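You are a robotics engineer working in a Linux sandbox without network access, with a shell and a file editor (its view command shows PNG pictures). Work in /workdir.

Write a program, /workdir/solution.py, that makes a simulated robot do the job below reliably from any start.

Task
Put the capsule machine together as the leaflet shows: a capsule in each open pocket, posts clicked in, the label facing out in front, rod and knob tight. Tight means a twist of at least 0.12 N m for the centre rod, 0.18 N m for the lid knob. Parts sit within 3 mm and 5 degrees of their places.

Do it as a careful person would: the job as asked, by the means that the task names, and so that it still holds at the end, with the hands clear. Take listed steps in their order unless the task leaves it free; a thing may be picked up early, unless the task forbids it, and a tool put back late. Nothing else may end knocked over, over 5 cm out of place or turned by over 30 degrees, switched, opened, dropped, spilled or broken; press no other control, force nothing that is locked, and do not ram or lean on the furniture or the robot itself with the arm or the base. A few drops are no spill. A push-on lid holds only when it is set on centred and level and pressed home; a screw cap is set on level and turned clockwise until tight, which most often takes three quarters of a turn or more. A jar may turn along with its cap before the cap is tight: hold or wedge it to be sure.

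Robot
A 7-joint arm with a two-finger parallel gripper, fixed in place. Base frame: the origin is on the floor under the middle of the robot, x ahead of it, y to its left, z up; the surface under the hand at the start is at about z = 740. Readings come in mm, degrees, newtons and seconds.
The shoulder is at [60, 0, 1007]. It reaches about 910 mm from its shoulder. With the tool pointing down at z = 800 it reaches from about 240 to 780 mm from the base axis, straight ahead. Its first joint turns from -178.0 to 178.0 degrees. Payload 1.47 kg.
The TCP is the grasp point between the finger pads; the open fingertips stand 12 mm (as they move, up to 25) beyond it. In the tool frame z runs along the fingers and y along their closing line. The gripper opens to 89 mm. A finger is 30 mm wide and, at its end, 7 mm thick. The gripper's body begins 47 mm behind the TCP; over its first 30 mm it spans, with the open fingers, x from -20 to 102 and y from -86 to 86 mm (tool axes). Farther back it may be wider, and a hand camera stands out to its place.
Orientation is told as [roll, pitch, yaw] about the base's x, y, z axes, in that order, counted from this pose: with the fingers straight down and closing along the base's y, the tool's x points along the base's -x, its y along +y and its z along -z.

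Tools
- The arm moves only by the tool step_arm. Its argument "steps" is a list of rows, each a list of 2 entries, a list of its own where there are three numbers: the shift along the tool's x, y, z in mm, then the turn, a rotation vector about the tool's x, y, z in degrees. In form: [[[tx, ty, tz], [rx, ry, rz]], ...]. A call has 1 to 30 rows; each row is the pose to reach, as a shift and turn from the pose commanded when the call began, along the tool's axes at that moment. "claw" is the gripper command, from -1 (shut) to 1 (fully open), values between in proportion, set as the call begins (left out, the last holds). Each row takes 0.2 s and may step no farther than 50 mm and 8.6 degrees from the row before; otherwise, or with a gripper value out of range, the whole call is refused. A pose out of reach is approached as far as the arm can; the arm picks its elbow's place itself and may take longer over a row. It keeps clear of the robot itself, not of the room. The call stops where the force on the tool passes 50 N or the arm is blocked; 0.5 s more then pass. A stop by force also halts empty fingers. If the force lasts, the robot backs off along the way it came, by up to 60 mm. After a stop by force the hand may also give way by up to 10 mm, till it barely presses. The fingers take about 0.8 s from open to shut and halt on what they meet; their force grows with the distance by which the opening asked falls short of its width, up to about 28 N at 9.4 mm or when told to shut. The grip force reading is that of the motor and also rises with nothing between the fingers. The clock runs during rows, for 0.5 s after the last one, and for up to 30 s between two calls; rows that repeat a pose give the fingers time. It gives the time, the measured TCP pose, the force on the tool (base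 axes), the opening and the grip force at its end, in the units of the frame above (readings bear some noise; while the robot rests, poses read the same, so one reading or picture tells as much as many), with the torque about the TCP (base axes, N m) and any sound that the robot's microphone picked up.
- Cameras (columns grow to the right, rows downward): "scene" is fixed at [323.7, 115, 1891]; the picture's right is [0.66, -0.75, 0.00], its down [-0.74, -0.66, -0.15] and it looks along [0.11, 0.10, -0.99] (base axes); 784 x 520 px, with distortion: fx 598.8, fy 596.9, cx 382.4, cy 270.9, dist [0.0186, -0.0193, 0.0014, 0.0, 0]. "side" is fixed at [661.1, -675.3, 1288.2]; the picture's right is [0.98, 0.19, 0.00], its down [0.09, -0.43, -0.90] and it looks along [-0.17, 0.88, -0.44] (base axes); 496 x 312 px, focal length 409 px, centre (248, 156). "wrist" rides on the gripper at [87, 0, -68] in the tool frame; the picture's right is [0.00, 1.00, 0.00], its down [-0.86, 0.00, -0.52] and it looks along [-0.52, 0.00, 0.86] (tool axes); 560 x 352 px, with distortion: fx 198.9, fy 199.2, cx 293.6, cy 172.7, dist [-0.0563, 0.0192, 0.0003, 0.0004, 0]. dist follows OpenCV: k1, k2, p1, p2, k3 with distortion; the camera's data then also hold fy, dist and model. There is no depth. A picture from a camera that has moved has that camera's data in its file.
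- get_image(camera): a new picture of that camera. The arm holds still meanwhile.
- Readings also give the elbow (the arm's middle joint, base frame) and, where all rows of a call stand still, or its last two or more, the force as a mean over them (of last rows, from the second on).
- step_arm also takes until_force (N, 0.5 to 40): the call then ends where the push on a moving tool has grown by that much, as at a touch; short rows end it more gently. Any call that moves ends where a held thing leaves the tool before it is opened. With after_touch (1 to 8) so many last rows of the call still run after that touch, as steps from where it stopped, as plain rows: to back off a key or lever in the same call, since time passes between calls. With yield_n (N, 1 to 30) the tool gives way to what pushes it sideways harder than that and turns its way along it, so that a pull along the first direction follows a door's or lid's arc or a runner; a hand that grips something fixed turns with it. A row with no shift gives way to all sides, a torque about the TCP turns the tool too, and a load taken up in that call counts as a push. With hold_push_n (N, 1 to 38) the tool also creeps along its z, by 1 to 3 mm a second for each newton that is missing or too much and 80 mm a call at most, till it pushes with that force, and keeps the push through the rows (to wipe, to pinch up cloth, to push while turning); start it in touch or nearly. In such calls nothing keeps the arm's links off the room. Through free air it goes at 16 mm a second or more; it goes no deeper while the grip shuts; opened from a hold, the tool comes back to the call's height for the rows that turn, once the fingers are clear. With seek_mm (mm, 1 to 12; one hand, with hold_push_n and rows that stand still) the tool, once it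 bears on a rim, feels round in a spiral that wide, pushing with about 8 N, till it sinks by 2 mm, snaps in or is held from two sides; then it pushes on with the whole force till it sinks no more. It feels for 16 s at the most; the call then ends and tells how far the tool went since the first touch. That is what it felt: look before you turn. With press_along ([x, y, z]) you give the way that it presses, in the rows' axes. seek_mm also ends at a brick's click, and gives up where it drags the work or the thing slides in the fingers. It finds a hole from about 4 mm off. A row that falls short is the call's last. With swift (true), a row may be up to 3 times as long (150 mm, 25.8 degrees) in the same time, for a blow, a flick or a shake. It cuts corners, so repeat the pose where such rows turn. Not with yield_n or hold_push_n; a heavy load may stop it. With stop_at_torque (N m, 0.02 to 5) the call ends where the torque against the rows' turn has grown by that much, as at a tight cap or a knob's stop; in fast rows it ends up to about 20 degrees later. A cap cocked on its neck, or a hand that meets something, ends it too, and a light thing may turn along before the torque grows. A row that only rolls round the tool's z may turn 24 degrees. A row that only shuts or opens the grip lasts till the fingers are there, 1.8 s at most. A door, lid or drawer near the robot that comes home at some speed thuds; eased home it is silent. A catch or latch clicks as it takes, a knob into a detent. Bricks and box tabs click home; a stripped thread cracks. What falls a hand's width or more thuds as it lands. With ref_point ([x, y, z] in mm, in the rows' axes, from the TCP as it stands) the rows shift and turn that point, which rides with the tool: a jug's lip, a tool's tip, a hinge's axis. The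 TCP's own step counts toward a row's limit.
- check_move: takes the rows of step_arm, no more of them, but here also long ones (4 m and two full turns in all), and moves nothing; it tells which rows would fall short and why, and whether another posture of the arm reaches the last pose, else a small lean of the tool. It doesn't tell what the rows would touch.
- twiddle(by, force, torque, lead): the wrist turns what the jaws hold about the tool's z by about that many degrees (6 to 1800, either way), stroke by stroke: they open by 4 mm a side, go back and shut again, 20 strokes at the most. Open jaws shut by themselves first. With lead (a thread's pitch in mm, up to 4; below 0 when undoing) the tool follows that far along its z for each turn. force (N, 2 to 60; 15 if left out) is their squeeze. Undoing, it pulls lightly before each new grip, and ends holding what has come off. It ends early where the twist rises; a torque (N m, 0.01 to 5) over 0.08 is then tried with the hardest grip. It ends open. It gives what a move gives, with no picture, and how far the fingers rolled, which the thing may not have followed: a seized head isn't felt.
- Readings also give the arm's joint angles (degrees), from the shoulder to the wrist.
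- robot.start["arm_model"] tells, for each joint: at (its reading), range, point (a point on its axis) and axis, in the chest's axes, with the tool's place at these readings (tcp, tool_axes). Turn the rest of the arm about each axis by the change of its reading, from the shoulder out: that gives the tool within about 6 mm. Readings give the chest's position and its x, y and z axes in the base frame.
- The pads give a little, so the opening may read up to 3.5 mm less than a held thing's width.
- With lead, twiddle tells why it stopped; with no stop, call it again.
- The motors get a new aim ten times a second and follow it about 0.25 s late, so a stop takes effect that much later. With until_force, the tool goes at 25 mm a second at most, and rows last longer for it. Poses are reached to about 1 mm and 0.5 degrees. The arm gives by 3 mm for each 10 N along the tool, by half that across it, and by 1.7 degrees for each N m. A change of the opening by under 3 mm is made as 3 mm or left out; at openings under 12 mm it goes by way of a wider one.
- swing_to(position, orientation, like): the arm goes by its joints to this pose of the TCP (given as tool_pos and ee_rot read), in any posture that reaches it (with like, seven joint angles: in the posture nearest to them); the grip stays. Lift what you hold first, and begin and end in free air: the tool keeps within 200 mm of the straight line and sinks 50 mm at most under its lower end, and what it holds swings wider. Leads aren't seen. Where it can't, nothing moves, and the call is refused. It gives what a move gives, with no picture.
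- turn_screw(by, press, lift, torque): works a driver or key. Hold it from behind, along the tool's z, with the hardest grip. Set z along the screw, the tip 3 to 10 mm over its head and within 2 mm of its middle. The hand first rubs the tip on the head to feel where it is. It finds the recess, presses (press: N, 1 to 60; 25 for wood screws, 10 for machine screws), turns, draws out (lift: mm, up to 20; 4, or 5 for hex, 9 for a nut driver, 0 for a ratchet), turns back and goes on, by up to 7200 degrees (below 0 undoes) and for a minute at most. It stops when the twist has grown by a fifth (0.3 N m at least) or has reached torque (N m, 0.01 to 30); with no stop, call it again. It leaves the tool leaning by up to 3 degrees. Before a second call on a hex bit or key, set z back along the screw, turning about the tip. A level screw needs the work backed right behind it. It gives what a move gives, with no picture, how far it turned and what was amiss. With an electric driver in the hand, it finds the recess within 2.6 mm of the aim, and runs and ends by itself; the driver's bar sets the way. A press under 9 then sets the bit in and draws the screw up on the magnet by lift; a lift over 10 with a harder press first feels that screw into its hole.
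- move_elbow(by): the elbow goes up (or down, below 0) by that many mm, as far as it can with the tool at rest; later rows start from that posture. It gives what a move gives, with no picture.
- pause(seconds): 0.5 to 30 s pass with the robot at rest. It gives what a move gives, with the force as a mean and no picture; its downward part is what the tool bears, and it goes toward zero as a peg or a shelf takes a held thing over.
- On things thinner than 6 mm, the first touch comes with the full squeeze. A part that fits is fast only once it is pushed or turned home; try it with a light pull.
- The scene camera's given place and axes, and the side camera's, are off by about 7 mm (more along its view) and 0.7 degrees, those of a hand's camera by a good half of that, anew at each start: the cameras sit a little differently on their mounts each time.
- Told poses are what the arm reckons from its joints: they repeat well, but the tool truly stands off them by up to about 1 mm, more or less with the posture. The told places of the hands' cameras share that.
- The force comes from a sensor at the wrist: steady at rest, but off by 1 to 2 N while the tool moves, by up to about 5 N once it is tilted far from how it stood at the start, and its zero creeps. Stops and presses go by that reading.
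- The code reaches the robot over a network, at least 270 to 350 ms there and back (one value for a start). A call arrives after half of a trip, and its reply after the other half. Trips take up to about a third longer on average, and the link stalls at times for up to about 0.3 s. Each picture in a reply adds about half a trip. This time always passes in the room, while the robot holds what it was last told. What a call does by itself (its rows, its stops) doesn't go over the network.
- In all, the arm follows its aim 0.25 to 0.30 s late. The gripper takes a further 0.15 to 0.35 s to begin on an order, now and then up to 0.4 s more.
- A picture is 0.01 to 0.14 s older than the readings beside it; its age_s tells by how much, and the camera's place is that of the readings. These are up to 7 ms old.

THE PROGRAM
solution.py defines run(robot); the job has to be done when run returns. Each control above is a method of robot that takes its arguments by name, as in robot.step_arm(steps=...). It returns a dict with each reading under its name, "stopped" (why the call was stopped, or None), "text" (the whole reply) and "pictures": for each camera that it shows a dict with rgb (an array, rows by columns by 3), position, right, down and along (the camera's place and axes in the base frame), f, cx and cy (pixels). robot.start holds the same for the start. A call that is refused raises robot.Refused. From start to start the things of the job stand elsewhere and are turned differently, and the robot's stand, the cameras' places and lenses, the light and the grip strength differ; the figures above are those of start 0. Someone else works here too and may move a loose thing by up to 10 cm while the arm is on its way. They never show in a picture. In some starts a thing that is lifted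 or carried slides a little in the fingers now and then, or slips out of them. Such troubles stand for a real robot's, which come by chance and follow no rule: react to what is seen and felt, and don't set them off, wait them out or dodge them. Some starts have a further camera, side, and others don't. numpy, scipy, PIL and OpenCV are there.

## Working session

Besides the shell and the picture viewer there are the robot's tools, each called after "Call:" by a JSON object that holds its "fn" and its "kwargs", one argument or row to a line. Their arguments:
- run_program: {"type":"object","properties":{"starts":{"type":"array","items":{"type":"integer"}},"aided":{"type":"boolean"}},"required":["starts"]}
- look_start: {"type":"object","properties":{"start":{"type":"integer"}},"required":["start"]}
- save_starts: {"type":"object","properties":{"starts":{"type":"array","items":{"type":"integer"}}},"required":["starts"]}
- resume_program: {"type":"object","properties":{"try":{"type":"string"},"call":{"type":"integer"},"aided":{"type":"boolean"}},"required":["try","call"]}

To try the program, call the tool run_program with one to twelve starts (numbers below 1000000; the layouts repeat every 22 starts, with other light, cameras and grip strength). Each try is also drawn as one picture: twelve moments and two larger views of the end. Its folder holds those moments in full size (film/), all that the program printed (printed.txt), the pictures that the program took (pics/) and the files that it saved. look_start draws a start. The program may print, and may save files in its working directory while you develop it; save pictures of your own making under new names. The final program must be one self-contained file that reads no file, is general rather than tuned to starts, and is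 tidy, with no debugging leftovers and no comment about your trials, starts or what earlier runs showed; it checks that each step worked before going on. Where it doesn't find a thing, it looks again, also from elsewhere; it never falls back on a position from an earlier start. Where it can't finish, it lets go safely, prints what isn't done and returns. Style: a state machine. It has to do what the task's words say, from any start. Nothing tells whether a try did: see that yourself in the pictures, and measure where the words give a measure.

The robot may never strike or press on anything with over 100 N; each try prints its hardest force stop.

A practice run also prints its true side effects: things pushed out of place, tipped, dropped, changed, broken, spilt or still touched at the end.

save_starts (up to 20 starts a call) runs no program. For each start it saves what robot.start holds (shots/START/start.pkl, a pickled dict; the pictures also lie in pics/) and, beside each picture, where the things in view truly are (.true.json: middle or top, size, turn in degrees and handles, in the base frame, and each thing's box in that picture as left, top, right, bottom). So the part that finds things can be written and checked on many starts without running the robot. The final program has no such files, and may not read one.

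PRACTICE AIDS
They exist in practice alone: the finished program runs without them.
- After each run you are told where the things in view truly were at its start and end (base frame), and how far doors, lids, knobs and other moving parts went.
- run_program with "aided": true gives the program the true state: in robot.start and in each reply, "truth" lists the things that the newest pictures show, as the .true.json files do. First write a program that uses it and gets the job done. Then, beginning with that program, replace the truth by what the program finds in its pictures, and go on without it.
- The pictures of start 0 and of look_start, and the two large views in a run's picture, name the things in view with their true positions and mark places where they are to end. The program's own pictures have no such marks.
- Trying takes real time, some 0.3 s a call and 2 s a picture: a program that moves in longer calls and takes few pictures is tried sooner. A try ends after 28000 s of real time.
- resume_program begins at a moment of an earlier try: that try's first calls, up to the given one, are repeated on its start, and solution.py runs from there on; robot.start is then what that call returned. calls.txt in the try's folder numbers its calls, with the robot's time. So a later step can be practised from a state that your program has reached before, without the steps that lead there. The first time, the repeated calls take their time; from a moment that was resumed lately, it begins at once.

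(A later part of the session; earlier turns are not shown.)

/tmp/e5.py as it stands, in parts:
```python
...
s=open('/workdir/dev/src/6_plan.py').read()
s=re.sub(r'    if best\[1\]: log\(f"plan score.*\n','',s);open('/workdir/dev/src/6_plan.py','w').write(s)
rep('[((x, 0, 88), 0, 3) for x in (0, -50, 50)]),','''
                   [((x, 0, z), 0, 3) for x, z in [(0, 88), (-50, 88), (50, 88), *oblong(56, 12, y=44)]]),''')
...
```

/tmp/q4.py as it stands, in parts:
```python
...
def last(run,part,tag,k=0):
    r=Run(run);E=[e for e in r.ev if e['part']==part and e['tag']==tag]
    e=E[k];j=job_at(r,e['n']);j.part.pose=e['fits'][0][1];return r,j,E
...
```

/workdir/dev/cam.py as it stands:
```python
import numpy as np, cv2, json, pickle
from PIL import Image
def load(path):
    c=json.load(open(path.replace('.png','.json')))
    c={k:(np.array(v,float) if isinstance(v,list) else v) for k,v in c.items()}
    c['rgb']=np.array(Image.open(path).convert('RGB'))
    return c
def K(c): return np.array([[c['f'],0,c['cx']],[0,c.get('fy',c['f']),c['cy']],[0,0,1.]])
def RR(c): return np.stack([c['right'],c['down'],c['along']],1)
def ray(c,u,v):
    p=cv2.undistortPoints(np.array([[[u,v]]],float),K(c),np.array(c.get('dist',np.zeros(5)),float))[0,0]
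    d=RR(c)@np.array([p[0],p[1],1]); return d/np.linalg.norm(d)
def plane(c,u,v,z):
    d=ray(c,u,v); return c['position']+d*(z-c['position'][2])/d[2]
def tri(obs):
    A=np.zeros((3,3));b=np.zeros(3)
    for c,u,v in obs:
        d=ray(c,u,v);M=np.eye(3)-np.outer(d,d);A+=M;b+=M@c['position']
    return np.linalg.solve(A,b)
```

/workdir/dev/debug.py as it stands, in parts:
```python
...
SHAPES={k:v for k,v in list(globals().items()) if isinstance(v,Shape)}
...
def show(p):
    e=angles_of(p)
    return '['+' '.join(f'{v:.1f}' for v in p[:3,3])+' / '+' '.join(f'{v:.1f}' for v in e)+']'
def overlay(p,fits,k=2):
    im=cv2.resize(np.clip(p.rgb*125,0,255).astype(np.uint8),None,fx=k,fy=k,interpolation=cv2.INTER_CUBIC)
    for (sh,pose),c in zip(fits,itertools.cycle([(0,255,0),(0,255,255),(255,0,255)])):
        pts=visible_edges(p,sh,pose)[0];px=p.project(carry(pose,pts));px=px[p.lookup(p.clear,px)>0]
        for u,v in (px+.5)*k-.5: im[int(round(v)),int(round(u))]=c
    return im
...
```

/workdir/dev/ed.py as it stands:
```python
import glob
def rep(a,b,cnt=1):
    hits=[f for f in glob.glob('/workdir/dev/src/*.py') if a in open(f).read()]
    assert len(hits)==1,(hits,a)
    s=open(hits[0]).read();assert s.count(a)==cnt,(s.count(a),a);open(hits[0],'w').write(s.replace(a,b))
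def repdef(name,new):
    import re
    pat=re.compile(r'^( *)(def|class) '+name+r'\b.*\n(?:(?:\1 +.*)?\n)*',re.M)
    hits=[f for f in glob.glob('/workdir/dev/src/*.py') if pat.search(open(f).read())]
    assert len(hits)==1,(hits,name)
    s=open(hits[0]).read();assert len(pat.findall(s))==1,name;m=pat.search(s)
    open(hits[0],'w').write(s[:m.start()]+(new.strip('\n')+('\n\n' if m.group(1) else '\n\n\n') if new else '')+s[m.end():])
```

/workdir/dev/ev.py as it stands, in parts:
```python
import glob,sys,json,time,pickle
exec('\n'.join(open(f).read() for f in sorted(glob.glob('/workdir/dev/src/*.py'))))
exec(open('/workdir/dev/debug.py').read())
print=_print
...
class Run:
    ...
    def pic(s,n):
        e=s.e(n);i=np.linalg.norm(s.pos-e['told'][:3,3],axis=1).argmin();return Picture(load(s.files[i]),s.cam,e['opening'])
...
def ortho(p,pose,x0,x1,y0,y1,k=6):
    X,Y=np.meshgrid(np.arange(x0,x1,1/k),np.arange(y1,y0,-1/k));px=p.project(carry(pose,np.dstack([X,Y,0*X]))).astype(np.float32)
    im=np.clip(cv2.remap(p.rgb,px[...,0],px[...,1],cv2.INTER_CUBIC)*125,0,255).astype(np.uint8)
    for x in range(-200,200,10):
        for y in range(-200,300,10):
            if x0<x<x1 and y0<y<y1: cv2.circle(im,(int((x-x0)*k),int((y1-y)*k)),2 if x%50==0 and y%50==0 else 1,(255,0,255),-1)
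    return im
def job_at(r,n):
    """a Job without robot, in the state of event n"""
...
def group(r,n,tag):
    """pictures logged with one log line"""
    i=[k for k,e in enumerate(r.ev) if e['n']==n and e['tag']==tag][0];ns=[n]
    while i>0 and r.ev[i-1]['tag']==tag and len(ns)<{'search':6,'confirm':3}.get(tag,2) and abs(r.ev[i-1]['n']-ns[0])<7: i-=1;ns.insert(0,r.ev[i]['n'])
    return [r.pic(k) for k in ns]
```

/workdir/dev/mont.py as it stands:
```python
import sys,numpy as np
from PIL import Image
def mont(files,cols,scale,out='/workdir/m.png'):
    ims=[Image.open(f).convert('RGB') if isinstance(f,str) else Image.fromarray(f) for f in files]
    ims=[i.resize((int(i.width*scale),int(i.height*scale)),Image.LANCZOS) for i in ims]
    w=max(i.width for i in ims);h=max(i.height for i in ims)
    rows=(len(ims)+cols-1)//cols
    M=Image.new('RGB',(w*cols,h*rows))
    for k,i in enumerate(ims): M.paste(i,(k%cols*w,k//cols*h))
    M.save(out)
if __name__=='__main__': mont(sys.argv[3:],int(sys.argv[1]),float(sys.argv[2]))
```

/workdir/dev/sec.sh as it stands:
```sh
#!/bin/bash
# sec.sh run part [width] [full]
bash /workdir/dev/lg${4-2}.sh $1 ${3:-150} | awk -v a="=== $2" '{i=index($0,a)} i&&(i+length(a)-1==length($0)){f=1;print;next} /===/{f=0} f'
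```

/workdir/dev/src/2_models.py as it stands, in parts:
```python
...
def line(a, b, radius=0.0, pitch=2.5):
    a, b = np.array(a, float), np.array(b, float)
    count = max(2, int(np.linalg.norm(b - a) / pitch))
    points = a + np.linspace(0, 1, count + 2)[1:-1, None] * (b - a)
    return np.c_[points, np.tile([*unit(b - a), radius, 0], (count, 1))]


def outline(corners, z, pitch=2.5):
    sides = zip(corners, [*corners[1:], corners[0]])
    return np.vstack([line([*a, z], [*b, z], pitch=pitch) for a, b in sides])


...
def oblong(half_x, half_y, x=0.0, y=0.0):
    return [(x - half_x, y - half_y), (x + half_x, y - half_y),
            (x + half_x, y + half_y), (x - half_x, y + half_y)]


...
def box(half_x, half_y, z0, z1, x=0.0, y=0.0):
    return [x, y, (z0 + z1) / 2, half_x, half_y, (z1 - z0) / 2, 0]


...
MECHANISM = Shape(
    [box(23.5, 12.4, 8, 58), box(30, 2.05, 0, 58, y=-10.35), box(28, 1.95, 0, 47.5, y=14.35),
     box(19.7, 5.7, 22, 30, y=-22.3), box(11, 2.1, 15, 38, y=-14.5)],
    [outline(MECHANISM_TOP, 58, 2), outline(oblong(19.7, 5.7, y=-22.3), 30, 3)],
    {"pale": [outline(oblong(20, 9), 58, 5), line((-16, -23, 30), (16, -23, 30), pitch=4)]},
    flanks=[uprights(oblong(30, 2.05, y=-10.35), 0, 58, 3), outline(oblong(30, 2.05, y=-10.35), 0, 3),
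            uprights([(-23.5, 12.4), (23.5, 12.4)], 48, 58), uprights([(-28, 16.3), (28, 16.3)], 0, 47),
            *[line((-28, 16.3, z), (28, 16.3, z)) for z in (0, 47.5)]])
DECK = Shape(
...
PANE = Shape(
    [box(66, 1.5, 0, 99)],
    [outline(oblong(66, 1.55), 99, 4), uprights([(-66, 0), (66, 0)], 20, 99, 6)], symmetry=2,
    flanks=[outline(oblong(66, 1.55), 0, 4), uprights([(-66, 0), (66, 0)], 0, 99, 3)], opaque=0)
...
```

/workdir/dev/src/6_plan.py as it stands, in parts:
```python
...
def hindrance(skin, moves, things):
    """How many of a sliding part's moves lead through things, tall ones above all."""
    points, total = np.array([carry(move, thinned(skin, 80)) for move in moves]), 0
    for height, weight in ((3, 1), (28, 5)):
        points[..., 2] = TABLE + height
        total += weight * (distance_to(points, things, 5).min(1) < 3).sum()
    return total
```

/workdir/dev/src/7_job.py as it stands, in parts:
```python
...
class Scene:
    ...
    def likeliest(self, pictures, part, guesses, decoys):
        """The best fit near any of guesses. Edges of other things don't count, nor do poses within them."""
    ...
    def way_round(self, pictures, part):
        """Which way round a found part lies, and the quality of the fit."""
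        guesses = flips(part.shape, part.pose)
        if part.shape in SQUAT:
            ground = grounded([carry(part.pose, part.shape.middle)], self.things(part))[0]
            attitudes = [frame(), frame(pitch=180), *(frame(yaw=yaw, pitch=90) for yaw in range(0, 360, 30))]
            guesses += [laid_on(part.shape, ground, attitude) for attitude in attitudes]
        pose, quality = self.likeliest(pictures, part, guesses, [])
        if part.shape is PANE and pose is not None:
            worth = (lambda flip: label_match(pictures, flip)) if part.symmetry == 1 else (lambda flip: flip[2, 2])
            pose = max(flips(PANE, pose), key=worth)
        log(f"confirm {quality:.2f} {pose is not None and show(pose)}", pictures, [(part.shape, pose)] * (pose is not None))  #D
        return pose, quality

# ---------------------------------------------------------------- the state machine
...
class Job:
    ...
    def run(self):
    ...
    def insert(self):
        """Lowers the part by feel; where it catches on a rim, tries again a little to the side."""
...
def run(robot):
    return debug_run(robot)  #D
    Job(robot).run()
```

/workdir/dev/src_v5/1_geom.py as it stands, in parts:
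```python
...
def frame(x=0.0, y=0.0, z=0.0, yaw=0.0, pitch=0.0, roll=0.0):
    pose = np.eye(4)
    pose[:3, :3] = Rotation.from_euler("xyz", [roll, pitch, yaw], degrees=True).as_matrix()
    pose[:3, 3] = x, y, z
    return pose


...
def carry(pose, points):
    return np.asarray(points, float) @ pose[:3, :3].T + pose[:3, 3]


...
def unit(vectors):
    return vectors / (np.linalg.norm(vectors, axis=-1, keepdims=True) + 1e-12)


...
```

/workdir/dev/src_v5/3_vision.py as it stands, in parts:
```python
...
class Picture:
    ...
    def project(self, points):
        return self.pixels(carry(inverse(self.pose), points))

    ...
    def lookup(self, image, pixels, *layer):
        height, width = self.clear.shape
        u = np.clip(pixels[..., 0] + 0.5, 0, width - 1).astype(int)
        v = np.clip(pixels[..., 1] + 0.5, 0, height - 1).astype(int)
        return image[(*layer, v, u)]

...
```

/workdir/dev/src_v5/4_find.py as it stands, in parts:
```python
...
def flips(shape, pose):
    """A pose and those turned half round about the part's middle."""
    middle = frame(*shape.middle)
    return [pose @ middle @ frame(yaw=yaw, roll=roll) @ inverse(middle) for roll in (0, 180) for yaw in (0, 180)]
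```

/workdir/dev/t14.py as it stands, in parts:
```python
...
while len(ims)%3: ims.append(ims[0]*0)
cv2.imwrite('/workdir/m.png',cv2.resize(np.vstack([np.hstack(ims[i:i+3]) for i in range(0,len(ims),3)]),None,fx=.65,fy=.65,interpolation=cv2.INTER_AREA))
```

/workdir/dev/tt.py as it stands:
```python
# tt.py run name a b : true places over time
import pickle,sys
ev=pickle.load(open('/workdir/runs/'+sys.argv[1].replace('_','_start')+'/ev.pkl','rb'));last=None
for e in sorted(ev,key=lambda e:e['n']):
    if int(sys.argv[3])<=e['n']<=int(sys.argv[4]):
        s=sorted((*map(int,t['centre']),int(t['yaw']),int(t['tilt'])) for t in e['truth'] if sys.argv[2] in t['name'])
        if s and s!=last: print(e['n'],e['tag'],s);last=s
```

```bash
cd /workdir; bash dev/sec.sh 032_start114 "coin mechanism" 170; bash dev/sec.sh 032_start120 "coin mechanism" 170; bash dev/sec.sh 032_start119 "coin mechanism" 170 | head -24; python3 dev/tt.py 032_114 mech 0 140;  python3 dev/tt.py 032_120 mech 0 140; python3 dev/tt.py 032_119 mech 0 140
```

```text
32@71 === coin mechanism
32@71 plan grip [0 2 65.8 / 0 0 0] pinch [ . 16.] 
34@75 close q .96 change [0 -.6 0 / 0 0 0] at [417.3 -351.8 740 / 0 0 -108.8]
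38@84 FORCED rise
38@84 grip w 28.3 F [-.1, .3, .3] miss [-.2 -.1  .2]
39@85 lifted F [.4, .4, -2.4]
40@87 DROP up 119 side 0
41@88   ! step_arm heard: thud
coin mechanism: it slipped out of the fingers
51@104 machine q .95 [.2 -.2 0 / 0 0 0]
58@118 search .52 .87 [452.3 -361.5 755.8 / -84.8 .9 -96.6]
64@144 confirm .92 [510.1 -368.9 756.3 / -90 0 83]
64@144 plan grip [0 -13.8 41.5 / 0 -30 90] pinch [. 8.] [439.9 -347.4 740 / 0 0 45]
68@154 close q .74 change [.2 -.5 -.3 / -3.4 .3 -.7] at [510.4 -368.7 756.8 / -93.4 -.7 82.8]
68@154 plan grip [0 -16.8 46.7 / 0 -30 90] pinch [ . 14.] [439.9 -347.4 740 / 0 0 45]
74@173 grip w 59.8 F [.4, .4, 0] miss [ .2  .2 -.2]
75@174 lifted F [.7, .5, -2.3]
79@185 inhand q .67 [0 .1 -.3 / 0 -2.8 0] slid q .49 [-.2 0 2.6 / .1 0 0] w 59.8
81@191 sunk [.1 0 -1.4 / .2 .2 -.1] F [.4, .3, -2.2]
coin mechanism: it was put down for a new grip
90@204 machine q .89 [-.1 .3 0 / 0 0 0]
96@218 search .65 .66 .61 [440.1 -348.1 740 / 0 0 45.5]
96@218 confirm .64 [440.1 -348.1 740 / 0 0 45.5]
96@218 plan grip [0 2 65.8 / 0 0 0] pinch [ . 16.] 
98@241 close q .67 change [-.2 -.3 0 / 0 0 1.5] at [440.2 -348.4 740 / 0 0 47]
102@249 grip w 28.7 F [.5, -.3, .4] miss [-.3  .2  .1]
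103@251 lifted F [.5, .2, -2.3]
108@264 inhand q .53 [0 -.1 -.5 / .1 -.3 0] slid q .49 [-.1 .3 -6.3 / 0 0 0] w 28.3
110@269 sunk [.3 .1 58.2 / -.2 -.2 -.2] F [.1, .4, -.8]
112@272 sunk [.6 0 58.3 / .3 0 .3] F [.6, .4, -2.2]
   ...(3) 114@279 sunk [-.5 -.3 6.4 / .2 .3 -.2] F [.4, .3, -2.2]
118@284 placed q .85 [.9 -.2 0 / 0 0 .1]
121@290 top -1.4 F [0, .4, 1.3] lean 0
32@72 === coin mechanism
38@80 machine q .93 [.1 -.1 0 / 0 0 0]
47@101 search .97 [308.4 -169 740 / 0 0 176.2]
56@124 placed q .34 [.1 -1.7 0 / 0 0 -1.4]
56@124 confirm .93 [308.3 -169.1 740 / 0 0 176.2]
56@124 plan grip [0 2 65.8 / 0 0 0] pinch [ . 16.] 
58@132 close q 1.00 change [.2 0 0 / 0 0 -.3] at [308.1 -169 740 / 0 0 175.9]
63@143 FORCED rise
63@143 grip w 28.5 F [-.4, .4, .3] miss [-.3  .1 -.5]
64@144 lifted F [-.1, 0, -2.6]
65@146 DROP up 88 side 0
coin mechanism: it slipped out of the fingers
76@162 machine q .92 [.2 0 0 / 0 0 .1]
83@177 placed q .31 [-.1 -.5 0 / 0 0 2.3]
83@177 search .56 .84 [301.6 -255.9 756.3 / -90 0 -4.1]
89@204 placed q .42 [.4 .3 0 / 0 0 -.5]
89@204 confirm .87 [301.5 -255.6 756.3 / -90 0 -4.1]
89@204 plan grip [0 -13.8 41.5 / 0 -30 90] pinch [. 8.] [464.2 351.7 740 / 0 0 90]
93@216 close q .68 change [-1.1 3.2 .1 / 2.6 .2 1.6] at [300.5 -255.5 753.1 / -87.4 1.6 -4.3]
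93@216 plan grip [0 -16.8 46.7 / 0 -30 90] pinch [ . 14.] [464.2 351.7 740 / 0 0 90]
99@234 grip w 59.9 F [.7, .6, -1.3] miss [-.3  .3  .8]
100@236 lifted F [.6, .2, -3.7]
104@253 inhand q .72 [-1.4 .1 .1 / .1 1.8 0] slid q .48 [0 .2 -1.8 / -.1 3.3 0] w 59.9
106@260 sunk [.1 -.5 .3 / -.1 0 .1] F [.7, -.7, -2.5]
coin mechanism: it was put down for a new grip
115@273 machine q .93 [.5 -.1 0 / 0 0 0]
122@289 search .68 .69 .15 [465.4 352.1 740 / 0 0 89]
122@289 confirm .68 [465.4 352.1 740 / 0 0 88.9]
122@289 plan grip [0 2 65.8 / 0 0 180] pinch [ . 16.] 
124@319 close q .60 change [2.5 -.4 0 / 0 0 -3.2] at [465.8 354.6 740 / 0 0 85.7]
128@327 grip w 28.9 F [.7, .1, 2.3] miss [-.1 -.9  .9]
129@328 lifted F [-.2, -.3, -2.3]
133@339 inhand q .55 [-.6 .4 -.6 / -.1 .4 0] slid q .56 [0 0 -7.9 / .1 0 0] w 28.5
135@345 sunk [.4 .6 52.3 / 0 0 -.2] F [-.1, -.1, -2.1]
137@352 sunk [.9 -.3 .4 / 0 0 .3] F [-.1, 0, -2.2]
141@357 placed q .86 [-1.3 .5 0 / 0 0 -.2]
32@68 === coin mechanism
32@68 plan grip [0 2 65.8 / 0 0 0] pinch [ . 16.] 
36@74 close q .92 change [.1 .5 0 / 0 0 -.3] at [413.5 -323.8 740 / 0 0 123.7]
40@83 FORCED transit
40@83 grip w 28.9 F [0, .7, .5] miss [-.1  .1  . ]
41@84 lifted F [0, -.2, -2]
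43@90 DROP up 152 side 79
44@91   ! step_arm heard: thud
coin mechanism: it slipped out of the fingers
54@106 machine q .80 [-.3 0 0 / 0 0 -.1]
61@121 search .53 .85 [426.7 -280.4 756.3 / -90 0 -178.1]
67@147 confirm .84 [428.5 -338 756.3 / -90 0 2]
67@147 plan grip [0 -16.5 38.8 / 0 60 -90] pinch [. 8.] [361.2 -648.9 740 / 0 0 135]
71@160 close q .80 change [-.1 0 .4 / 0 -.1 0] at [428.4 -337.6 756.3 / -90 0 2.1]
71@160 plan grip [0 -16.5 38.8 / 0 60 -90] pinch [. 8.] [361.2 -648.9 740 / 0 0 135]
77@177 grip w 59.8 F [-1.1, -1.1, .5] miss [-.5  .1 -.1]
78@178 lifted F [-1, -1.7, -1.9]
80@187   ! step_arm heard: thud, thud | the held thing left the tool
coin mechanism: it slipped out of the fingers
89@202 machine q .81 [-.6 -.2 0 / 0 0 0]
96@218 search .42 .30 .38 [290 -1.6 740 / 0 0 -91.1]
105@260 confirm .09 [266.8 4.2 798 / -180 0 -105.1]
coin mechanism: what looked like it is something else
111@271 machine q .82 [-.3 0 0 / 0 0 0]
16 close [(412, -350, 769, -109, 0)]
47 search [(481, -365, 762, -97, 90)]
79 inhand [(444, -352, 799, -134, 176)]
86 search [(445, -352, 769, -135, 180)]
108 inhand [(414, -18, 884, 8, 180)]
118 placed [(415, -18, 817, 8, 180)]
16 close [(309, -163, 769, 176, 0)]
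72 search [(303, -227, 762, 176, 90)]
104 inhand [(472, 352, 797, -92, 177)]
111 search [(471, 352, 769, -92, 180)]
133 inhand [(412, -165, 882, 87, 180)]
16 close [(419, -321, 769, 124, 0)]
50 search [(428, -310, 762, -178, 90)]
85 search [(58, -500, 30, 54, 90)]
```

```bash
cd /workdir; cat > dev/zoom.py <<'E'
# zoom.py cols half run:n[:tag] ... : crops round the fitted pose, raw and overlaid
import sys;sys.path.insert(0,'/workdir/dev')
from ev import *
ims=[];h=int(sys.argv[2]);R={}
for a in sys.argv[3:]:
    s,n,*t=a.split(':');r=R.setdefault(s,None) or Run(s.replace('_','_start'));R[s]=r
    e=[e for e in r.ev if e['n']==int(n) and e['fits'] and (not t or e['tag']==t[0])][-1];p=r.pic(int(n));sh,pose=e['fits'][0];sh=SHAPES[sh]
    u,v=p.project(carry(pose,sh.middle)[None])[0].astype(int);k=max(2,round(190/h))
    for f in ([],[(sh,pose)]):
        im=cv2.copyMakeBorder(overlay(p,f,k),*[h*k]*4,0)[v*k:(v+2*h)*k,u*k:(u+2*h)*k].copy();im=cv2.resize(im,(380,380));cv2.putText(im,a,(4,16),0,.5,(255,255,0),1);ims.append(im)
c=int(sys.argv[1])
while len(ims)%c: ims.append(ims[0]*0)
cv2.imwrite('/workdir/m.png',np.vstack([np.hstack(ims[i:i+c]) for i in range(0,len(ims),c)])[...,::-1])
E
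ls runs/032_start114 runs/032_start120 | grep "o0[6-9].*confirm"; python3 dev/zoom.py 4 45 032_114:60 032_114:62 032_114:64 032_120:89 032_114:98 032_114:34
```

```text
o060_confirm.jpg
o062_confirm.jpg
o064_confirm.jpg
o092_confirm.jpg
o094_confirm.jpg
o096_confirm.jpg
o085_confirm.jpg
o087_confirm.jpg
o089_confirm.jpg
```

View /workdir/m.png

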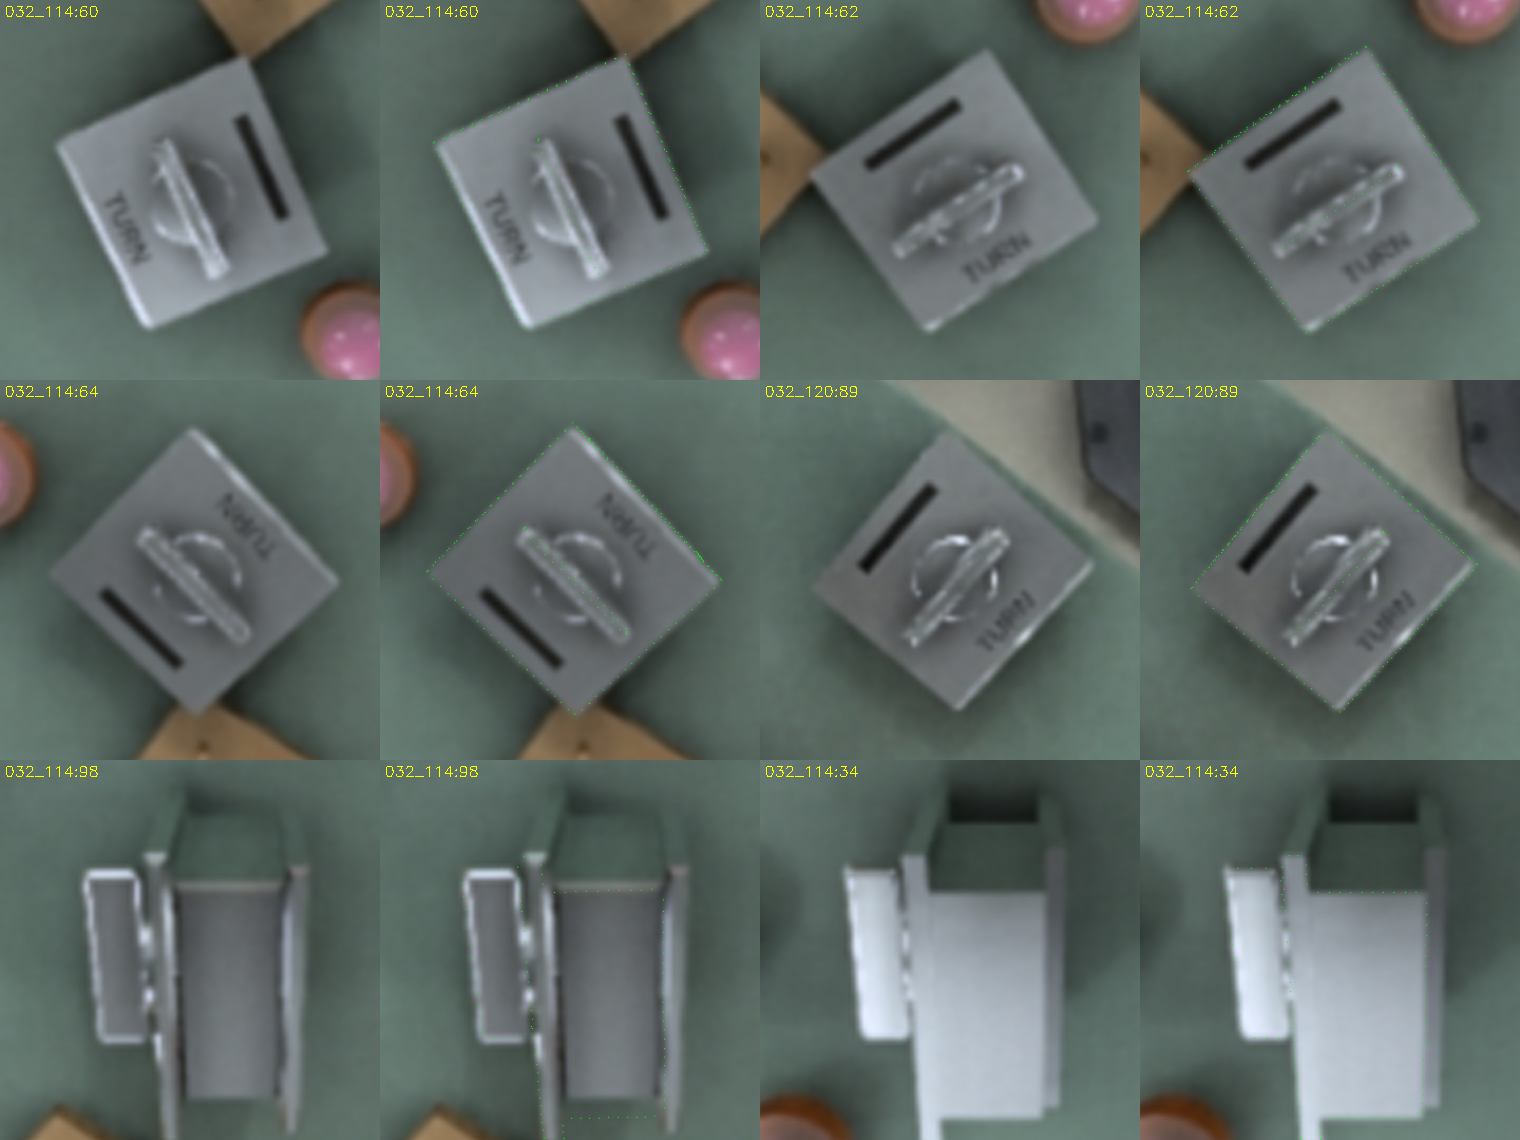

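```bash
cd /workdir; cat > /tmp/a.py <<'E'
import sys;sys.path.insert(0,'/workdir/dev')
from ev import *
r=Run('032_start114');ims=[]
pose=[e for e in r.ev if e['n']==64 and e['fits']][-1]['fits'][0][1]
pose=pose@frame(z=58,pitch=180)
for n in (60,62,64): ims.append(ortho(r.pic(n),pose@frame(y=-12.4,roll=90),-40,40,-10,70,6))
for n in (60,62,64): ims.append(ortho(r.pic(n),pose@frame(y=-28,roll=90),-40,40,-10,70,6))
mont(ims,3,1)
E
python3 /tmp/a.py; sed -n '/^def visible_edges/,/^def calibrate/p' dev/src/3_vision.py
```

```text
def visible_edges(picture, shape, pose, others=(), every=False):
    """Points and directions, in the shape's frame, of the edge samples that face the camera."""
    eye = carry(inverse(pose), picture.pose[:3, 3])
    edges = shape.all_edges if every or tilt_of(pose) > TIPPED else shape.edges
    edges = edges[facing(edges, eye)]
    points = edges[:, :3] + edges[:, 6:7] * unit(np.cross(edges[:, 3:6], edges[:, :3] - eye))
    seen = in_sight(carry(pose, points), picture.pose[:3, 3], [(shape, pose), *others])
    return points[seen], edges[seen, 3:6]


def outline_in(picture, to_camera, points, directions):
    """Pixels and normals of edge samples."""
    pixels = picture.pixels(carry(to_camera, points))
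    along = unit(picture.pixels(carry(to_camera, points + 0.1 * directions)) - pixels)
    return pixels, along[:, ::-1] * [-1, 1]


def fit_edges(views, to_cameras, spread, reaches):
    """Finds the values that lay the edge samples of views on the pictures' edges.

    views lists (picture, points, directions); to_cameras(values) gives for each view the pose of
    its samples in the camera; spread tells how far from zero each value is expected to be.
    Returns the values and the share of samples that lie on an edge."""
    spread = np.array(spread, float)
    free = np.flatnonzero(spread)
    values, support = np.zeros(len(spread)), 0.0
    for reach in reaches:
        poses = to_cameras(values)
        nudged = [to_cameras(values + 0.01 * np.eye(len(values))[i]) for i in free]
        slopes, misses, strengths = [], [], []
        for k, (picture, points, directions) in enumerate(views):
            pixels, normals = outline_in(picture, poses[k], points, directions)
            shown = picture.lookup(picture.clear, pixels) > 0
            if not shown.any():
                continue
            points, pixels, normals = points[shown], pixels[shown], normals[shown]
            miss, strength = picture.nearest_edges(pixels, normals, reach)
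            moves = [((picture.pixels(carry(n[k], points)) - pixels) * normals).sum(1) for n in nudged]
            slopes.append(np.transpose(moves) / 0.01)
            misses.append(miss)
            strengths.append(strength)
        if sum(map(len, misses)) < 8:
            return values, 0.0
        slope, miss, strength = np.vstack(slopes), np.concatenate(misses), np.concatenate(strengths)
        trust = np.clip(strength / WEAKEST_EDGE - 0.7, 0, 2)
        step = np.zeros(len(free))
        for scale in (reach, reach / 2, reach / 4, reach / 4):
            weight = trust / (1 + ((miss - slope @ step) / scale) ** 2)
            stiffness = slope.T @ (slope * weight[:, None]) + np.diag(spread[free] ** -2)
            step = np.linalg.solve(stiffness, slope.T @ (weight * miss) - values[free] / spread[free] ** 2)
        values[free] += step
        support = np.mean((abs(miss - slope @ step) < 0.7) & (strength > WEAKEST_EDGE))
    return values, support


def refine(pictures, shape, pose, spread=(5, 5, 0, 0, 0, 5), others=(), axes=None, reaches=(3, 2, 1.5, 1.2)):
    """Fits a thing's pose, letting it shift along and turn about axes (the base's if left out)."""
    if axes is None:
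        axes = frame(*carry(pose, [0, 0, shape.middle[2]]))
    views = [(p, *visible_edges(p, shape, pose, others)) for p in pictures]
    cameras, rest = [inverse(p.pose) @ axes for p in pictures], inverse(axes) @ pose
    values, support = fit_edges(views, lambda v: [c @ twist(v) @ rest for c in cameras], spread, reaches)
    return axes @ twist(values) @ rest, support


def colour_worth(pictures, shape, pose, others=()):
    """How well a thing's painted points show their colour, up to 1."""
    hits = []
    for picture, (colour, points) in itertools.product(pictures, shape.paints.items()):
        points = carry(pose, points)
        pixels = picture.project(points[in_sight(points, picture.pose[:3, 3], others)])
        hits.extend(picture.lookup(picture.colours[colour], pixels[picture.lookup(picture.clear, pixels) > 0]))
    return min(1.0, 0.15 + (np.mean(hits) if len(hits) > 6 else not shape.paints))


def search(picture, shape, poses, span, keep=3, plane=np.eye(3)[:2]):
    """Slides each pose by up to span within plane and returns those that match the picture best."""
    middle = carry(poses[0], [0, 0, shape.height])
    scale = np.linalg.norm(picture.project(middle + plane) - picture.project(middle), axis=1).max()
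    count = int(np.clip(span * scale / 1.5, 1, 10))
    steps = np.linspace(-span, span, 2 * count + 1)
    shifts = np.array(list(itertools.product(steps, steps))) @ plane
    moves = (shifts @ picture.pose[:3, :3])[:, None].astype(np.float32)

    def score(image, points, *layer):
        pixels = picture.pixels(points.astype(np.float32) + moves)
        shown = picture.lookup(picture.clear, pixels) > 0
        return np.where(shown, picture.lookup(image, pixels, *layer), 0.3).mean(1)

    ranked = []
    for pose in poses:
        to_camera = inverse(picture.pose) @ pose
        points, directions = (thinned(rows, 100) for rows in visible_edges(picture, shape, pose))
        if len(points) < 6:
            continue
        normals = outline_in(picture, to_camera, points, directions)[1]
        layer = np.round(np.arctan2(normals[:, 1], normals[:, 0]) / np.pi * DIRECTIONS).astype(int)
        total = score(picture.edge_maps, carry(to_camera, points), layer % DIRECTIONS)
        for colour, painted in shape.paints.items():
            total += 0.6 * score(picture.colours[colour], carry(to_camera, painted))
        ranked.append((total.max(), shifted(pose, shifts[total.argmax()])))
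    ranked.sort(key=lambda entry: -entry[0])
    return [pose for _, pose in ranked[:keep]]


def locate(pictures, shape, poses, span, spread=(5, 5, 0, 0, 0, 5), others=(), keep=3):
    """The best fit near any of poses, searched in the first picture, and its quality from 0 to 1."""
    best = poses[0], 0.0
    for start in search(pictures[0], shape, poses, span, keep):
        pose, quality = refine(pictures, shape, start, spread, others)
        quality *= colour_worth(pictures, shape, pose, others)
        if quality > best[1]:
            best = pose, quality
    return best


def all_turns(shape, point, z=TABLE):
    """Upright poses at a point that cover every way a thing can be turned."""
    step = np.clip(500 / shape.radius, 3, 10)
    turns = np.arange(0, 360 / shape.symmetry, step) if shape.symmetry else [0]
    return [frame(point[0], point[1], z, turn) for turn in turns]


def by_view(pictures, point):
    """The pictures that show a point, those that look straightest down on it first."""
    around = np.asarray(point) + [[x, y, 0] for x, y in [(0, 0), *oblong(25, 25)]]

    def badness(picture):
        hidden = 1 - picture.lookup(picture.clear, picture.project(around)).mean()
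        return hidden + unit(point - picture.pose[:3, 3])[2]
    return sorted((p for p in pictures if badness(p) < 0), key=badness)


def calibrate(pictures, body):
```

View /workdir/m.png

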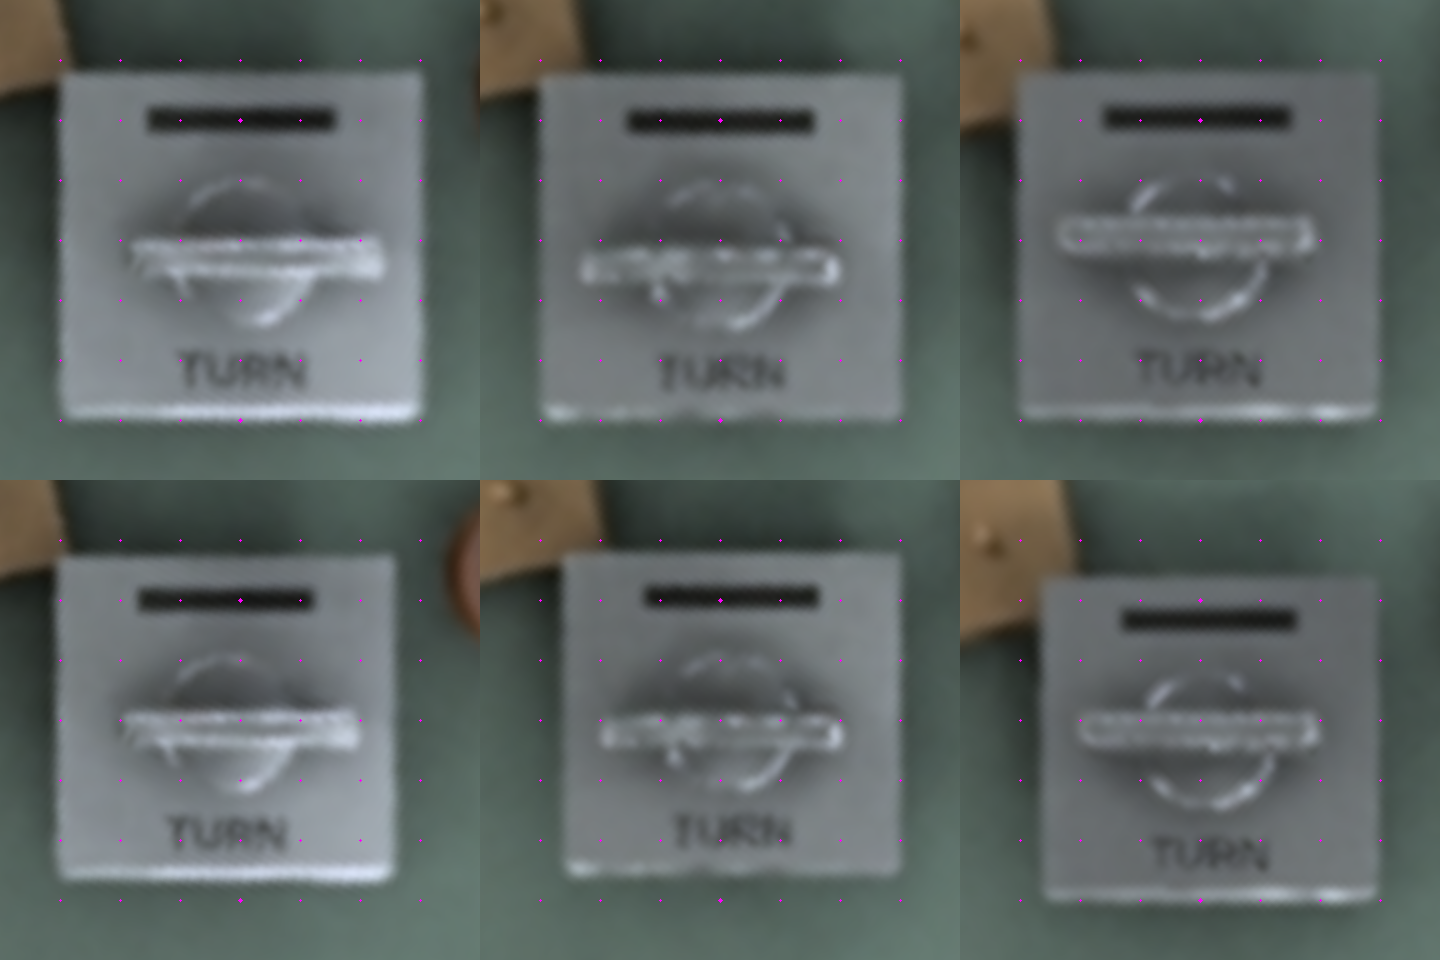

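```bash
cd /workdir; cat > /tmp/e.py <<'E'
import sys;sys.path.insert(0,'/workdir/dev')
from ed import *
rep('box(19.7, 5.7, 22, 30, y=-22.3)','box(19.7, 5.7, 25, 30, y=-22.3)')
rep('''            *[line((-28, 16.3, z), (28, 16.3, z)) for z in (0, 47.5)]])''','''            line((-28, 16.3, 47.5), (28, 16.3, 47.5)), outline(oblong(28, 1.95, y=14.35), 0, 3),
            outline(oblong(19.7, 5.7, y=-22.3), 25, 3), *[line((x, -8, 8), (x, 12, 8), 0, 1.5) for x in (-23.5, 23.5)],
            *[line((-15.5, -12.6, z), (15.5, -12.6, z), 0, 1.2) for z in (48.2, 52)]])''')
E
python3 /tmp/e.py; cat > dev/t15.py <<'E'
# t15.py part run... : replay way_round from the search result, against the truth
import sys;sys.path.insert(0,'/workdir/dev')
from ev import *
import ev
ev.log=lambda *a:None
for s in sys.argv[2:]:
  r=Run(s.replace('_','_start'));last=None
  for i,e in enumerate(r.ev):
    if e['tag']=='search' and e['fits']: last=e
    if e['tag']=='confirm' and sys.argv[1] in e['part'] and (i+1==len(r.ev) or r.ev[i+1]['tag']!='confirm'):
        j=job_at(r,e['n']);p=j.part;p.pose=last['fits'][0][1];pics=group(r,e['n'],'confirm')
        pose,q=j.scene.way_round(pics,p)
        T=[t for x in r.ev[i-2:i+1] for t in (x['truth'] or []) if sys.argv[1] in t['name']]
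        m=carry(pose,p.shape.middle) if pose is not None else np.zeros(3)
        t=min(T,key=lambda t:np.linalg.norm(t['centre']-m),default=None)
        qs=[round(j.scene.likeliest(pics,p,[f],[])[1],2) for f in flips(p.shape,pose)] if pose is not None and q>.5 else ''
        print(s,e['n'],f'{q:.2f}',pose is not None and show(pose),m.round(),np.array(qs),t and (t['centre'],t['yaw'],t['tilt']),flush=True)
E
python3 dev/t15.py mech 032_114 032_118 032_120 032_121
```

```text
032_114 64 0.76 [452.6 -361.8 756.3 / -90.0 0.0 -97.0] [ 481. -365.  762.] [0.81 0.16 0.65 0.76] ([481.0, -365.0, 762.0], -97.0, 90)
032_114 96 0.64 [440.1 -348.1 740.0 / 0.0 0.0 45.5] [ 444. -352.  769.] [0.67 0.44 0.41 0.58] ([445.0, -352.0, 769.0], -135.0, 180)
032_118 66 0.75 [598.0 109.5 759.2 / -88.6 0.6 -51.1] [620. 128. 766.] [0.73 0.32 0.54 0.75] ([620.0, 127.0, 765.0], -51.0, 86)
032_118 100 0.64 [527.7 123.4 798.0 / -180.0 0.0 -132.1] [532. 119. 769.] [0.65 0.35 0.37 0.58] ([531.0, 119.0, 769.0], -132.0, 180)
032_118 117 0.62 [527.4 123.4 798.0 / -180.0 0.0 -131.4] [532. 120. 769.] [0.62 0.13 0.41 0.58] ([531.0, 119.0, 769.0], -132.0, 180)
032_118 135 0.65 [527.3 123.8 740.0 / 0.0 0.0 47.6] [532. 120. 769.] [0.23 0.34 0.34 0.65] ([531.0, 119.0, 769.0], -132.0, 180)
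032_118 169 0.75 [662.7 48.5 756.3 / -90.0 -0.0 -38.5] [681.  71. 762.] [0.75 0.15 0.18 0.66] ([680.0, 71.0, 762.0], -39.0, 90)
032_118 203 0.65 [759.5 -174.1 740.0 / 0.0 0.0 -44.8] [ 755. -178.  769.] [0.65 0.49 0.28 0.6 ] ([752.0, -181.0, 769.0], 135.0, 180)
032_118 339 0.72 [57.0 641.9 740.0 / 0.0 0.0 -89.1] [ 51. 642. 769.] [0.72 0.35 0.31 0.6 ] ([51.0, 641.0, 769.0], 90.0, 180)
032_120 56 0.93 [308.3 -169.1 740.0 / 0.0 0.0 176.2] [ 309. -163.  769.] [0.93 0.47 0.32 0.53] ([309.0, -163.0, 769.0], 176.0, 0)
032_120 89 0.75 [301.5 -255.7 756.3 / -90.0 0.0 -4.1] [ 304. -227.  762.] [0.75 0.15 0.49 0.65] ([303.0, -227.0, 762.0], 176.0, 90)
032_120 122 0.68 [465.4 352.1 740.0 / 0.0 0.0 88.9] [471. 352. 769.] [0.68 0.37 0.43 0.55] ([471.0, 352.0, 769.0], -92.0, 180)
032_121 59 0.88 [486.1 201.7 740.0 / 0.0 0.0 32.9] [489. 197. 769.] [0.88 0.62 0.25 0.57] ([490.0, 197.0, 769.0], 33.0, 0)
```

```bash
cd /workdir; bash dev/sec.sh 032_start112 "deck plate" 170 | head -30; python3 dev/tt.py 032_112 deck 0 150; bash dev/sec.sh 032_start113 "centre rod" 170 | head -60
```

```text
75@167 === deck plate
75@167 plan grip [0 0 33 / 0 0 180] pinch [ . 15.] 
78@172 close q .99 change [-.5 -.6 0 / 0 0 0] at [498.9 405.2 740 / 0 0 -38.8]
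82@180 FORCED transit
82@180 grip w 20 F [-.3, .5, .2] miss [ .2 -.5  .6]
83@182 lifted F [.1, .4, -.9]
85@186 DROP up 151 side 124
deck plate: it slipped out of the fingers
96@202 machine q .90 [.3 0 0 / 0 0 -.1]
102@216 placed q .57 [1.3 1.1 0 / 0 0 0]
102@216 search .40 1.00 [540.3 411.6 769.5 / 179.9 -23.7 42.6]
108@246 confirm 1.00 [540.3 411.3 769.4 / 180 -24.1 42.5]
108@246 slide 7 of 7 opening 0 to [472 426.7 769.4 / 180 -24.1 42.5]
113@268 slid [20.6  .3] F [.6, -.1, 3.7]
deck plate: it was slid into the open
121@282 machine q .87 [.2 0 0 / 0 0 0]
127@296 search .29 1.00 [518 426.3 768 / 180 0 46.3]
127@296 confirm 1.00 [518 426.3 768 / 180 0 46.3]
127@296 slide 7 of 7 opening 0 to [448.2 420.7 768 / 180 0 46.3]
132@333 slid [1.2 .3] F [.4, .5, 3.9]
deck plate: it was slid into the open
140@346 machine q .88 [.2 .1 0 / 0 0 0]
146@360 search 1.00 [448.3 419.8 768 / 180 0 46.8]
146@360 confirm 1.00 [448.3 419.8 768 / 180 0 46.8]
146@360 slide 7 of 7 opening 0 to [518 426.6 768 / 180 0 46.8]
151@386 slid [.7 .5] F [-1.9, -.8, 4.7]
deck plate: it was slid into the open
159@400 machine q .88 [.3 0 0 / 0 0 0]
165@414 search 1.00 [517.1 427.3 768 / 180 0 47]
165@414 confirm 1.00 [517.1 427.3 768 / 180 0 47]
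16 close [(500, 404, 754, -39, 0)]
92 search [(545, 414, 756, 42, 156)]
117 search [(518, 425, 754, 46, 180)]
136 search [(449, 419, 754, 47, 180)]
300@640 === centre rod
300@640 plan grip [0 0 156.8 / 0 0 0] pinch [ . 11.] 
304@647 close q .86 change [-.7 -.1 0 / 0 0 0] at [206.7 441.6 748 / 0 0 -106.9]
308@655 FORCED transit
308@655 grip w 7.6 F [-.3, .1, 0] miss [-.5  .6  .1]
309@657 lifted F [-.2, .5, -1.5]
311@660 DROP up 156 side 95
312@662   ! step_arm heard: thud
centre rod: it slipped out of the fingers
322@676 machine q .85 [.6 .2 0 / 0 0 -.1]
328@689 search .20 .57 .68 [303 420.1 760.2 / -96.6 -7.7 -73.1]
334@720 confirm .67 [450.8 462.2 746.1 / -84.9 7.7 106.7]
334@720 plan grip [-17.2 0 103.7 / 0 -30 0] pinch [-9. 19.] 
338@729 close q .65 change [-1.7 -.7 -.4 / -.5 1.3 0] at [451.2 463 747.8 / -.7 86.2 -164.2]
338@729 plan grip [-17.2 0 103.7 / 0 -30 0] pinch [-9. 19.] 
centre rod: the fingers shut to 21.3 mm instead of 7 mm
354@760 machine q .85 [.3 .2 0 / 0 0 0]
360@773 search .62 .72 .73 [303.9 420.6 759.3 / -95.8 -7.5 -73.2]
360@773 confirm .72 [304 420.6 759.6 / 95.9 7.5 106.8]
360@773 plan grip [18.7 0 101 / 0 90 0] pinch [-9. 19.] 
364@802 close q .54 change [-9.1 -1 .9 / -.7 5.9 -.1] at [303.7 421.5 750.4 / 90 -89.9 105.3]
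364@802 plan grip [18.7 0 101 / 0 90 0] pinch [-9. 19.] 
368@812 grip w 7.3 F [-.2, -.1, .5] miss [.3 .4 .4]
369@814 lifted F [-.6, .1, -1]
373@826 inhand q .60 [.1 0 -.4 / 0 0 0] slid q .63 [-.1 -.1 -.7 / 0 0 0] w 7.3
centre rod: the machine is not where it was
377@839 inhand q .39 [0 .1 0 / 0 0 0] slid q .75 [-.1 0 -.7 / 0 0 0] w 7.3
380@846 sunk [0 .4 30.9 / -.2 -.1 0] F [.6, -3, -1.4]
383@850 sunk [.7 -.1 30.4 / .1 0 0] F [.5, -3, -2.1]
   ...(3) 386@857 sunk [-.9 -.4 -2.5 / 0 0 0] F [.7, -3.1, -2.6]
centre rod: it was put down for a new grip
397@876 machine q .86 [.4 .3 0 / 0 0 -.1]
403@889 search .37 .54 .61 [229.2 401.5 829.6 / 111.3 .3 -151]
403@889 confirm .63 [229.2 401.8 830.9 / 114.1 .4 -151.1]
403@889 slide 7 of 7 opening 0 to [298.7 409.5 830.9 / 114.1 .4 -151.1]
408@937 slid [19.7  .1] F [-.7, .1, -.3]
centre rod: it was slid into the open
416@949 machine q .86 [.3 .3 0 / 0 0 0]
422@963 search .23 .65 .52 [228.8 402.3 830.3 / 179.2 -65.6 119.6]
428@994 confirm .61 [228.6 402.2 830.2 / 179 -65.5 119.6]
428@994 slide 7 of 7 opening 0 to [298.2 409.8 830.2 / 179 -65.5 119.6]
433@1031 slid [17.8  .1] F [-.3, 0, .2]
centre rod: it was slid into the open
441@1044 machine q .87 [.3 .4 0 / 0 0 0]
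447@1058 search .24 .48 .69 [228.5 402.5 829.2 / 174.7 65.8 -67.4]
453@1089 confirm .58 [228.3 402.7 830.3 / 174.7 65.5 -67.4]
centre rod: what looked like it is something else
459@1100 machine q .86 [.4 .3 0 / 0 0 -.1]
465@1114 search .25 .53 .59 [170.4 511.2 772.9 / -64.7 -9.5 -156.4]
471@1146 confirm .51 [170.3 511.2 772.9 / -65.1 -9.5 -156.3]
centre rod: what looked like it is something else
477@1156 machine q .85 [.4 .2 0 / 0 0 0]
483@1169 search .42 .54 .48 [206.9 460.6 779.8 / 0 0 -5.2]
491@1205 confirm .43 [201.7 460.6 939.9 / 179.2 0 -5.2]
centre rod: what looked like it is something else
497@1215 machine q .86 [.3 .3 0 / 0 0 0]
503@1228 search .39 .51 .48 [220.4 403.1 789.2 / -2.2 -74.9 -65.6]
509@1259 confirm .38 [225.9 396.1 798.5 / 1.6 80.7 115]
centre rod: what looked like it is something else
515@1270 machine q .85 [.2 .2 0 / 0 0 -.1]
```

```bash
cd /workdir; cat > /tmp/e.py <<'E'
import sys;sys.path.insert(0,'/workdir/dev')
from ed import *
rep(''' for x in (-23.5, 23.5)],
            *[line((-15.5, -12.6, z), (15.5, -12.6, z), 0, 1.2) for z in (48.2, 52)]])''',''' for x in (-23.5, 23.5)]])''')
rep('''    return total




''','''    return total


def coin_slot_match(pictures, mechanism):
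    """How clearly the dark coin slot shows where a pose has it."""
    total = 0.0
    for picture in pictures:
        if unit(picture.pose[:3, 3] - mechanism[:3, 3]) @ mechanism[:3, 1] < -0.4:
            rows = (carry(mechanism, line((-13, -12.4, z), (13, -12.4, z))[:, :3]) for z in (50, 55))
            slot, beside = (picture.lookup(picture.rgb.sum(2), picture.project(row)).mean() for row in rows)
            total += (beside - slot) / (beside + 0.01)
    return total


''')
rep('''            pose = max(flips(PANE, pose), key=worth)
''','''            pose = max(flips(PANE, pose), key=worth)
        if part.shape is MECHANISM and pose is not None:
            pose = max(flips(MECHANISM, pose)[::3], key=lambda flip: coin_slot_match(pictures, flip))
''')
E
python3 /tmp/e.py; python3 dev/t15.py mech 032_114 032_120 032_119 | head -6; ls runs/032_start113 | grep "o[34]..*_\(confirm\|close\|inhand\)" | tr '\n' ' '; python3 dev/zoom.py 4 85 032_113:330 032_113:334 032_113:364 032_113:377 032_113:401 032_113:403
```

```text
032_114 64 0.83 [452.5 -361.9 756.3 / -90.0 -0.0 -96.9] [ 481. -365.  762.] [0.76 0.14 0.64 0.83] ([481.0, -365.0, 762.0], -97.0, 90)
032_114 96 0.64 [440.1 -348.1 740.0 / 0.0 0.0 45.5] [ 444. -352.  769.] [0.67 0.44 0.4  0.6 ] ([445.0, -352.0, 769.0], -135.0, 180)
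032_120 56 0.93 [308.3 -169.1 740.0 / 0.0 0.0 176.2] [ 309. -163.  769.] [0.93 0.47 0.29 0.52] ([309.0, -163.0, 769.0], 176.0, 0)
032_120 89 0.81 [305.7 -197.8 756.3 / -90.0 0.0 175.9] [ 304. -227.  762.] [0.61 0.49 0.15 0.81] ([303.0, -227.0, 762.0], 176.0, 90)
032_120 122 0.68 [465.4 352.1 740.0 / 0.0 0.0 88.9] [471. 352. 769.] [0.68 0.37 0.44 0.48] ([471.0, 352.0, 769.0], -92.0, 180)
032_119 67 0.78 [426.5 -280.0 756.3 / -90.0 0.0 -178.0] [ 428. -309.  762.] [0.67 0.18 0.27 0.78] ([428.0, -310.0, 762.0], -178.0, 90)
o302_close.jpg o304_close.jpg o330_confirm.jpg o332_confirm.jpg o334_confirm.jpg o336_close.jpg o338_close.jpg o356_confirm.jpg o358_confirm.jpg o360_confirm.jpg o362_close.jpg o364_close.jpg o373_inhand.jpg o377_inhand.jpg o399_confirm.jpg o401_confirm.jpg o403_confirm.jpg o424_confirm.jpg o426_confirm.jpg o428_confirm.jpg o449_confirm.jpg o451_confirm.jpg o453_confirm.jpg o467_confirm.jpg o469_confirm.jpg o471_confirm.jpg o487_confirm.jpg o489_confirm.jpg o491_confirm.jpg Traceback (most recent call last):
  File "/workdir/dev/t15.py", line 17, in <module>
    print(s,e['n'],f'{q:.2f}',pose is not None and show(pose),m.round(),np.array(qs),t and (t['centre'],t['yaw'],t['tilt']),flush=True)
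    ~~~~~^^^^^^^^^^^^^^^^^^^^^^^^^^^^^^^^^^^^^^^^^^^^^^^^^^^^^^^^^^^^^^^^^^^^^^^^^^^^^^^^^^^^^^^^^^^^^^^^^^^^^^^^^^^^^^^^^^^^^^^^^^^^^^
BrokenPipeError: [Errno 32] Broken pipe
Exception ignored on flushing sys.stdout:
BrokenPipeError: [Errno 32] Broken pipe
```

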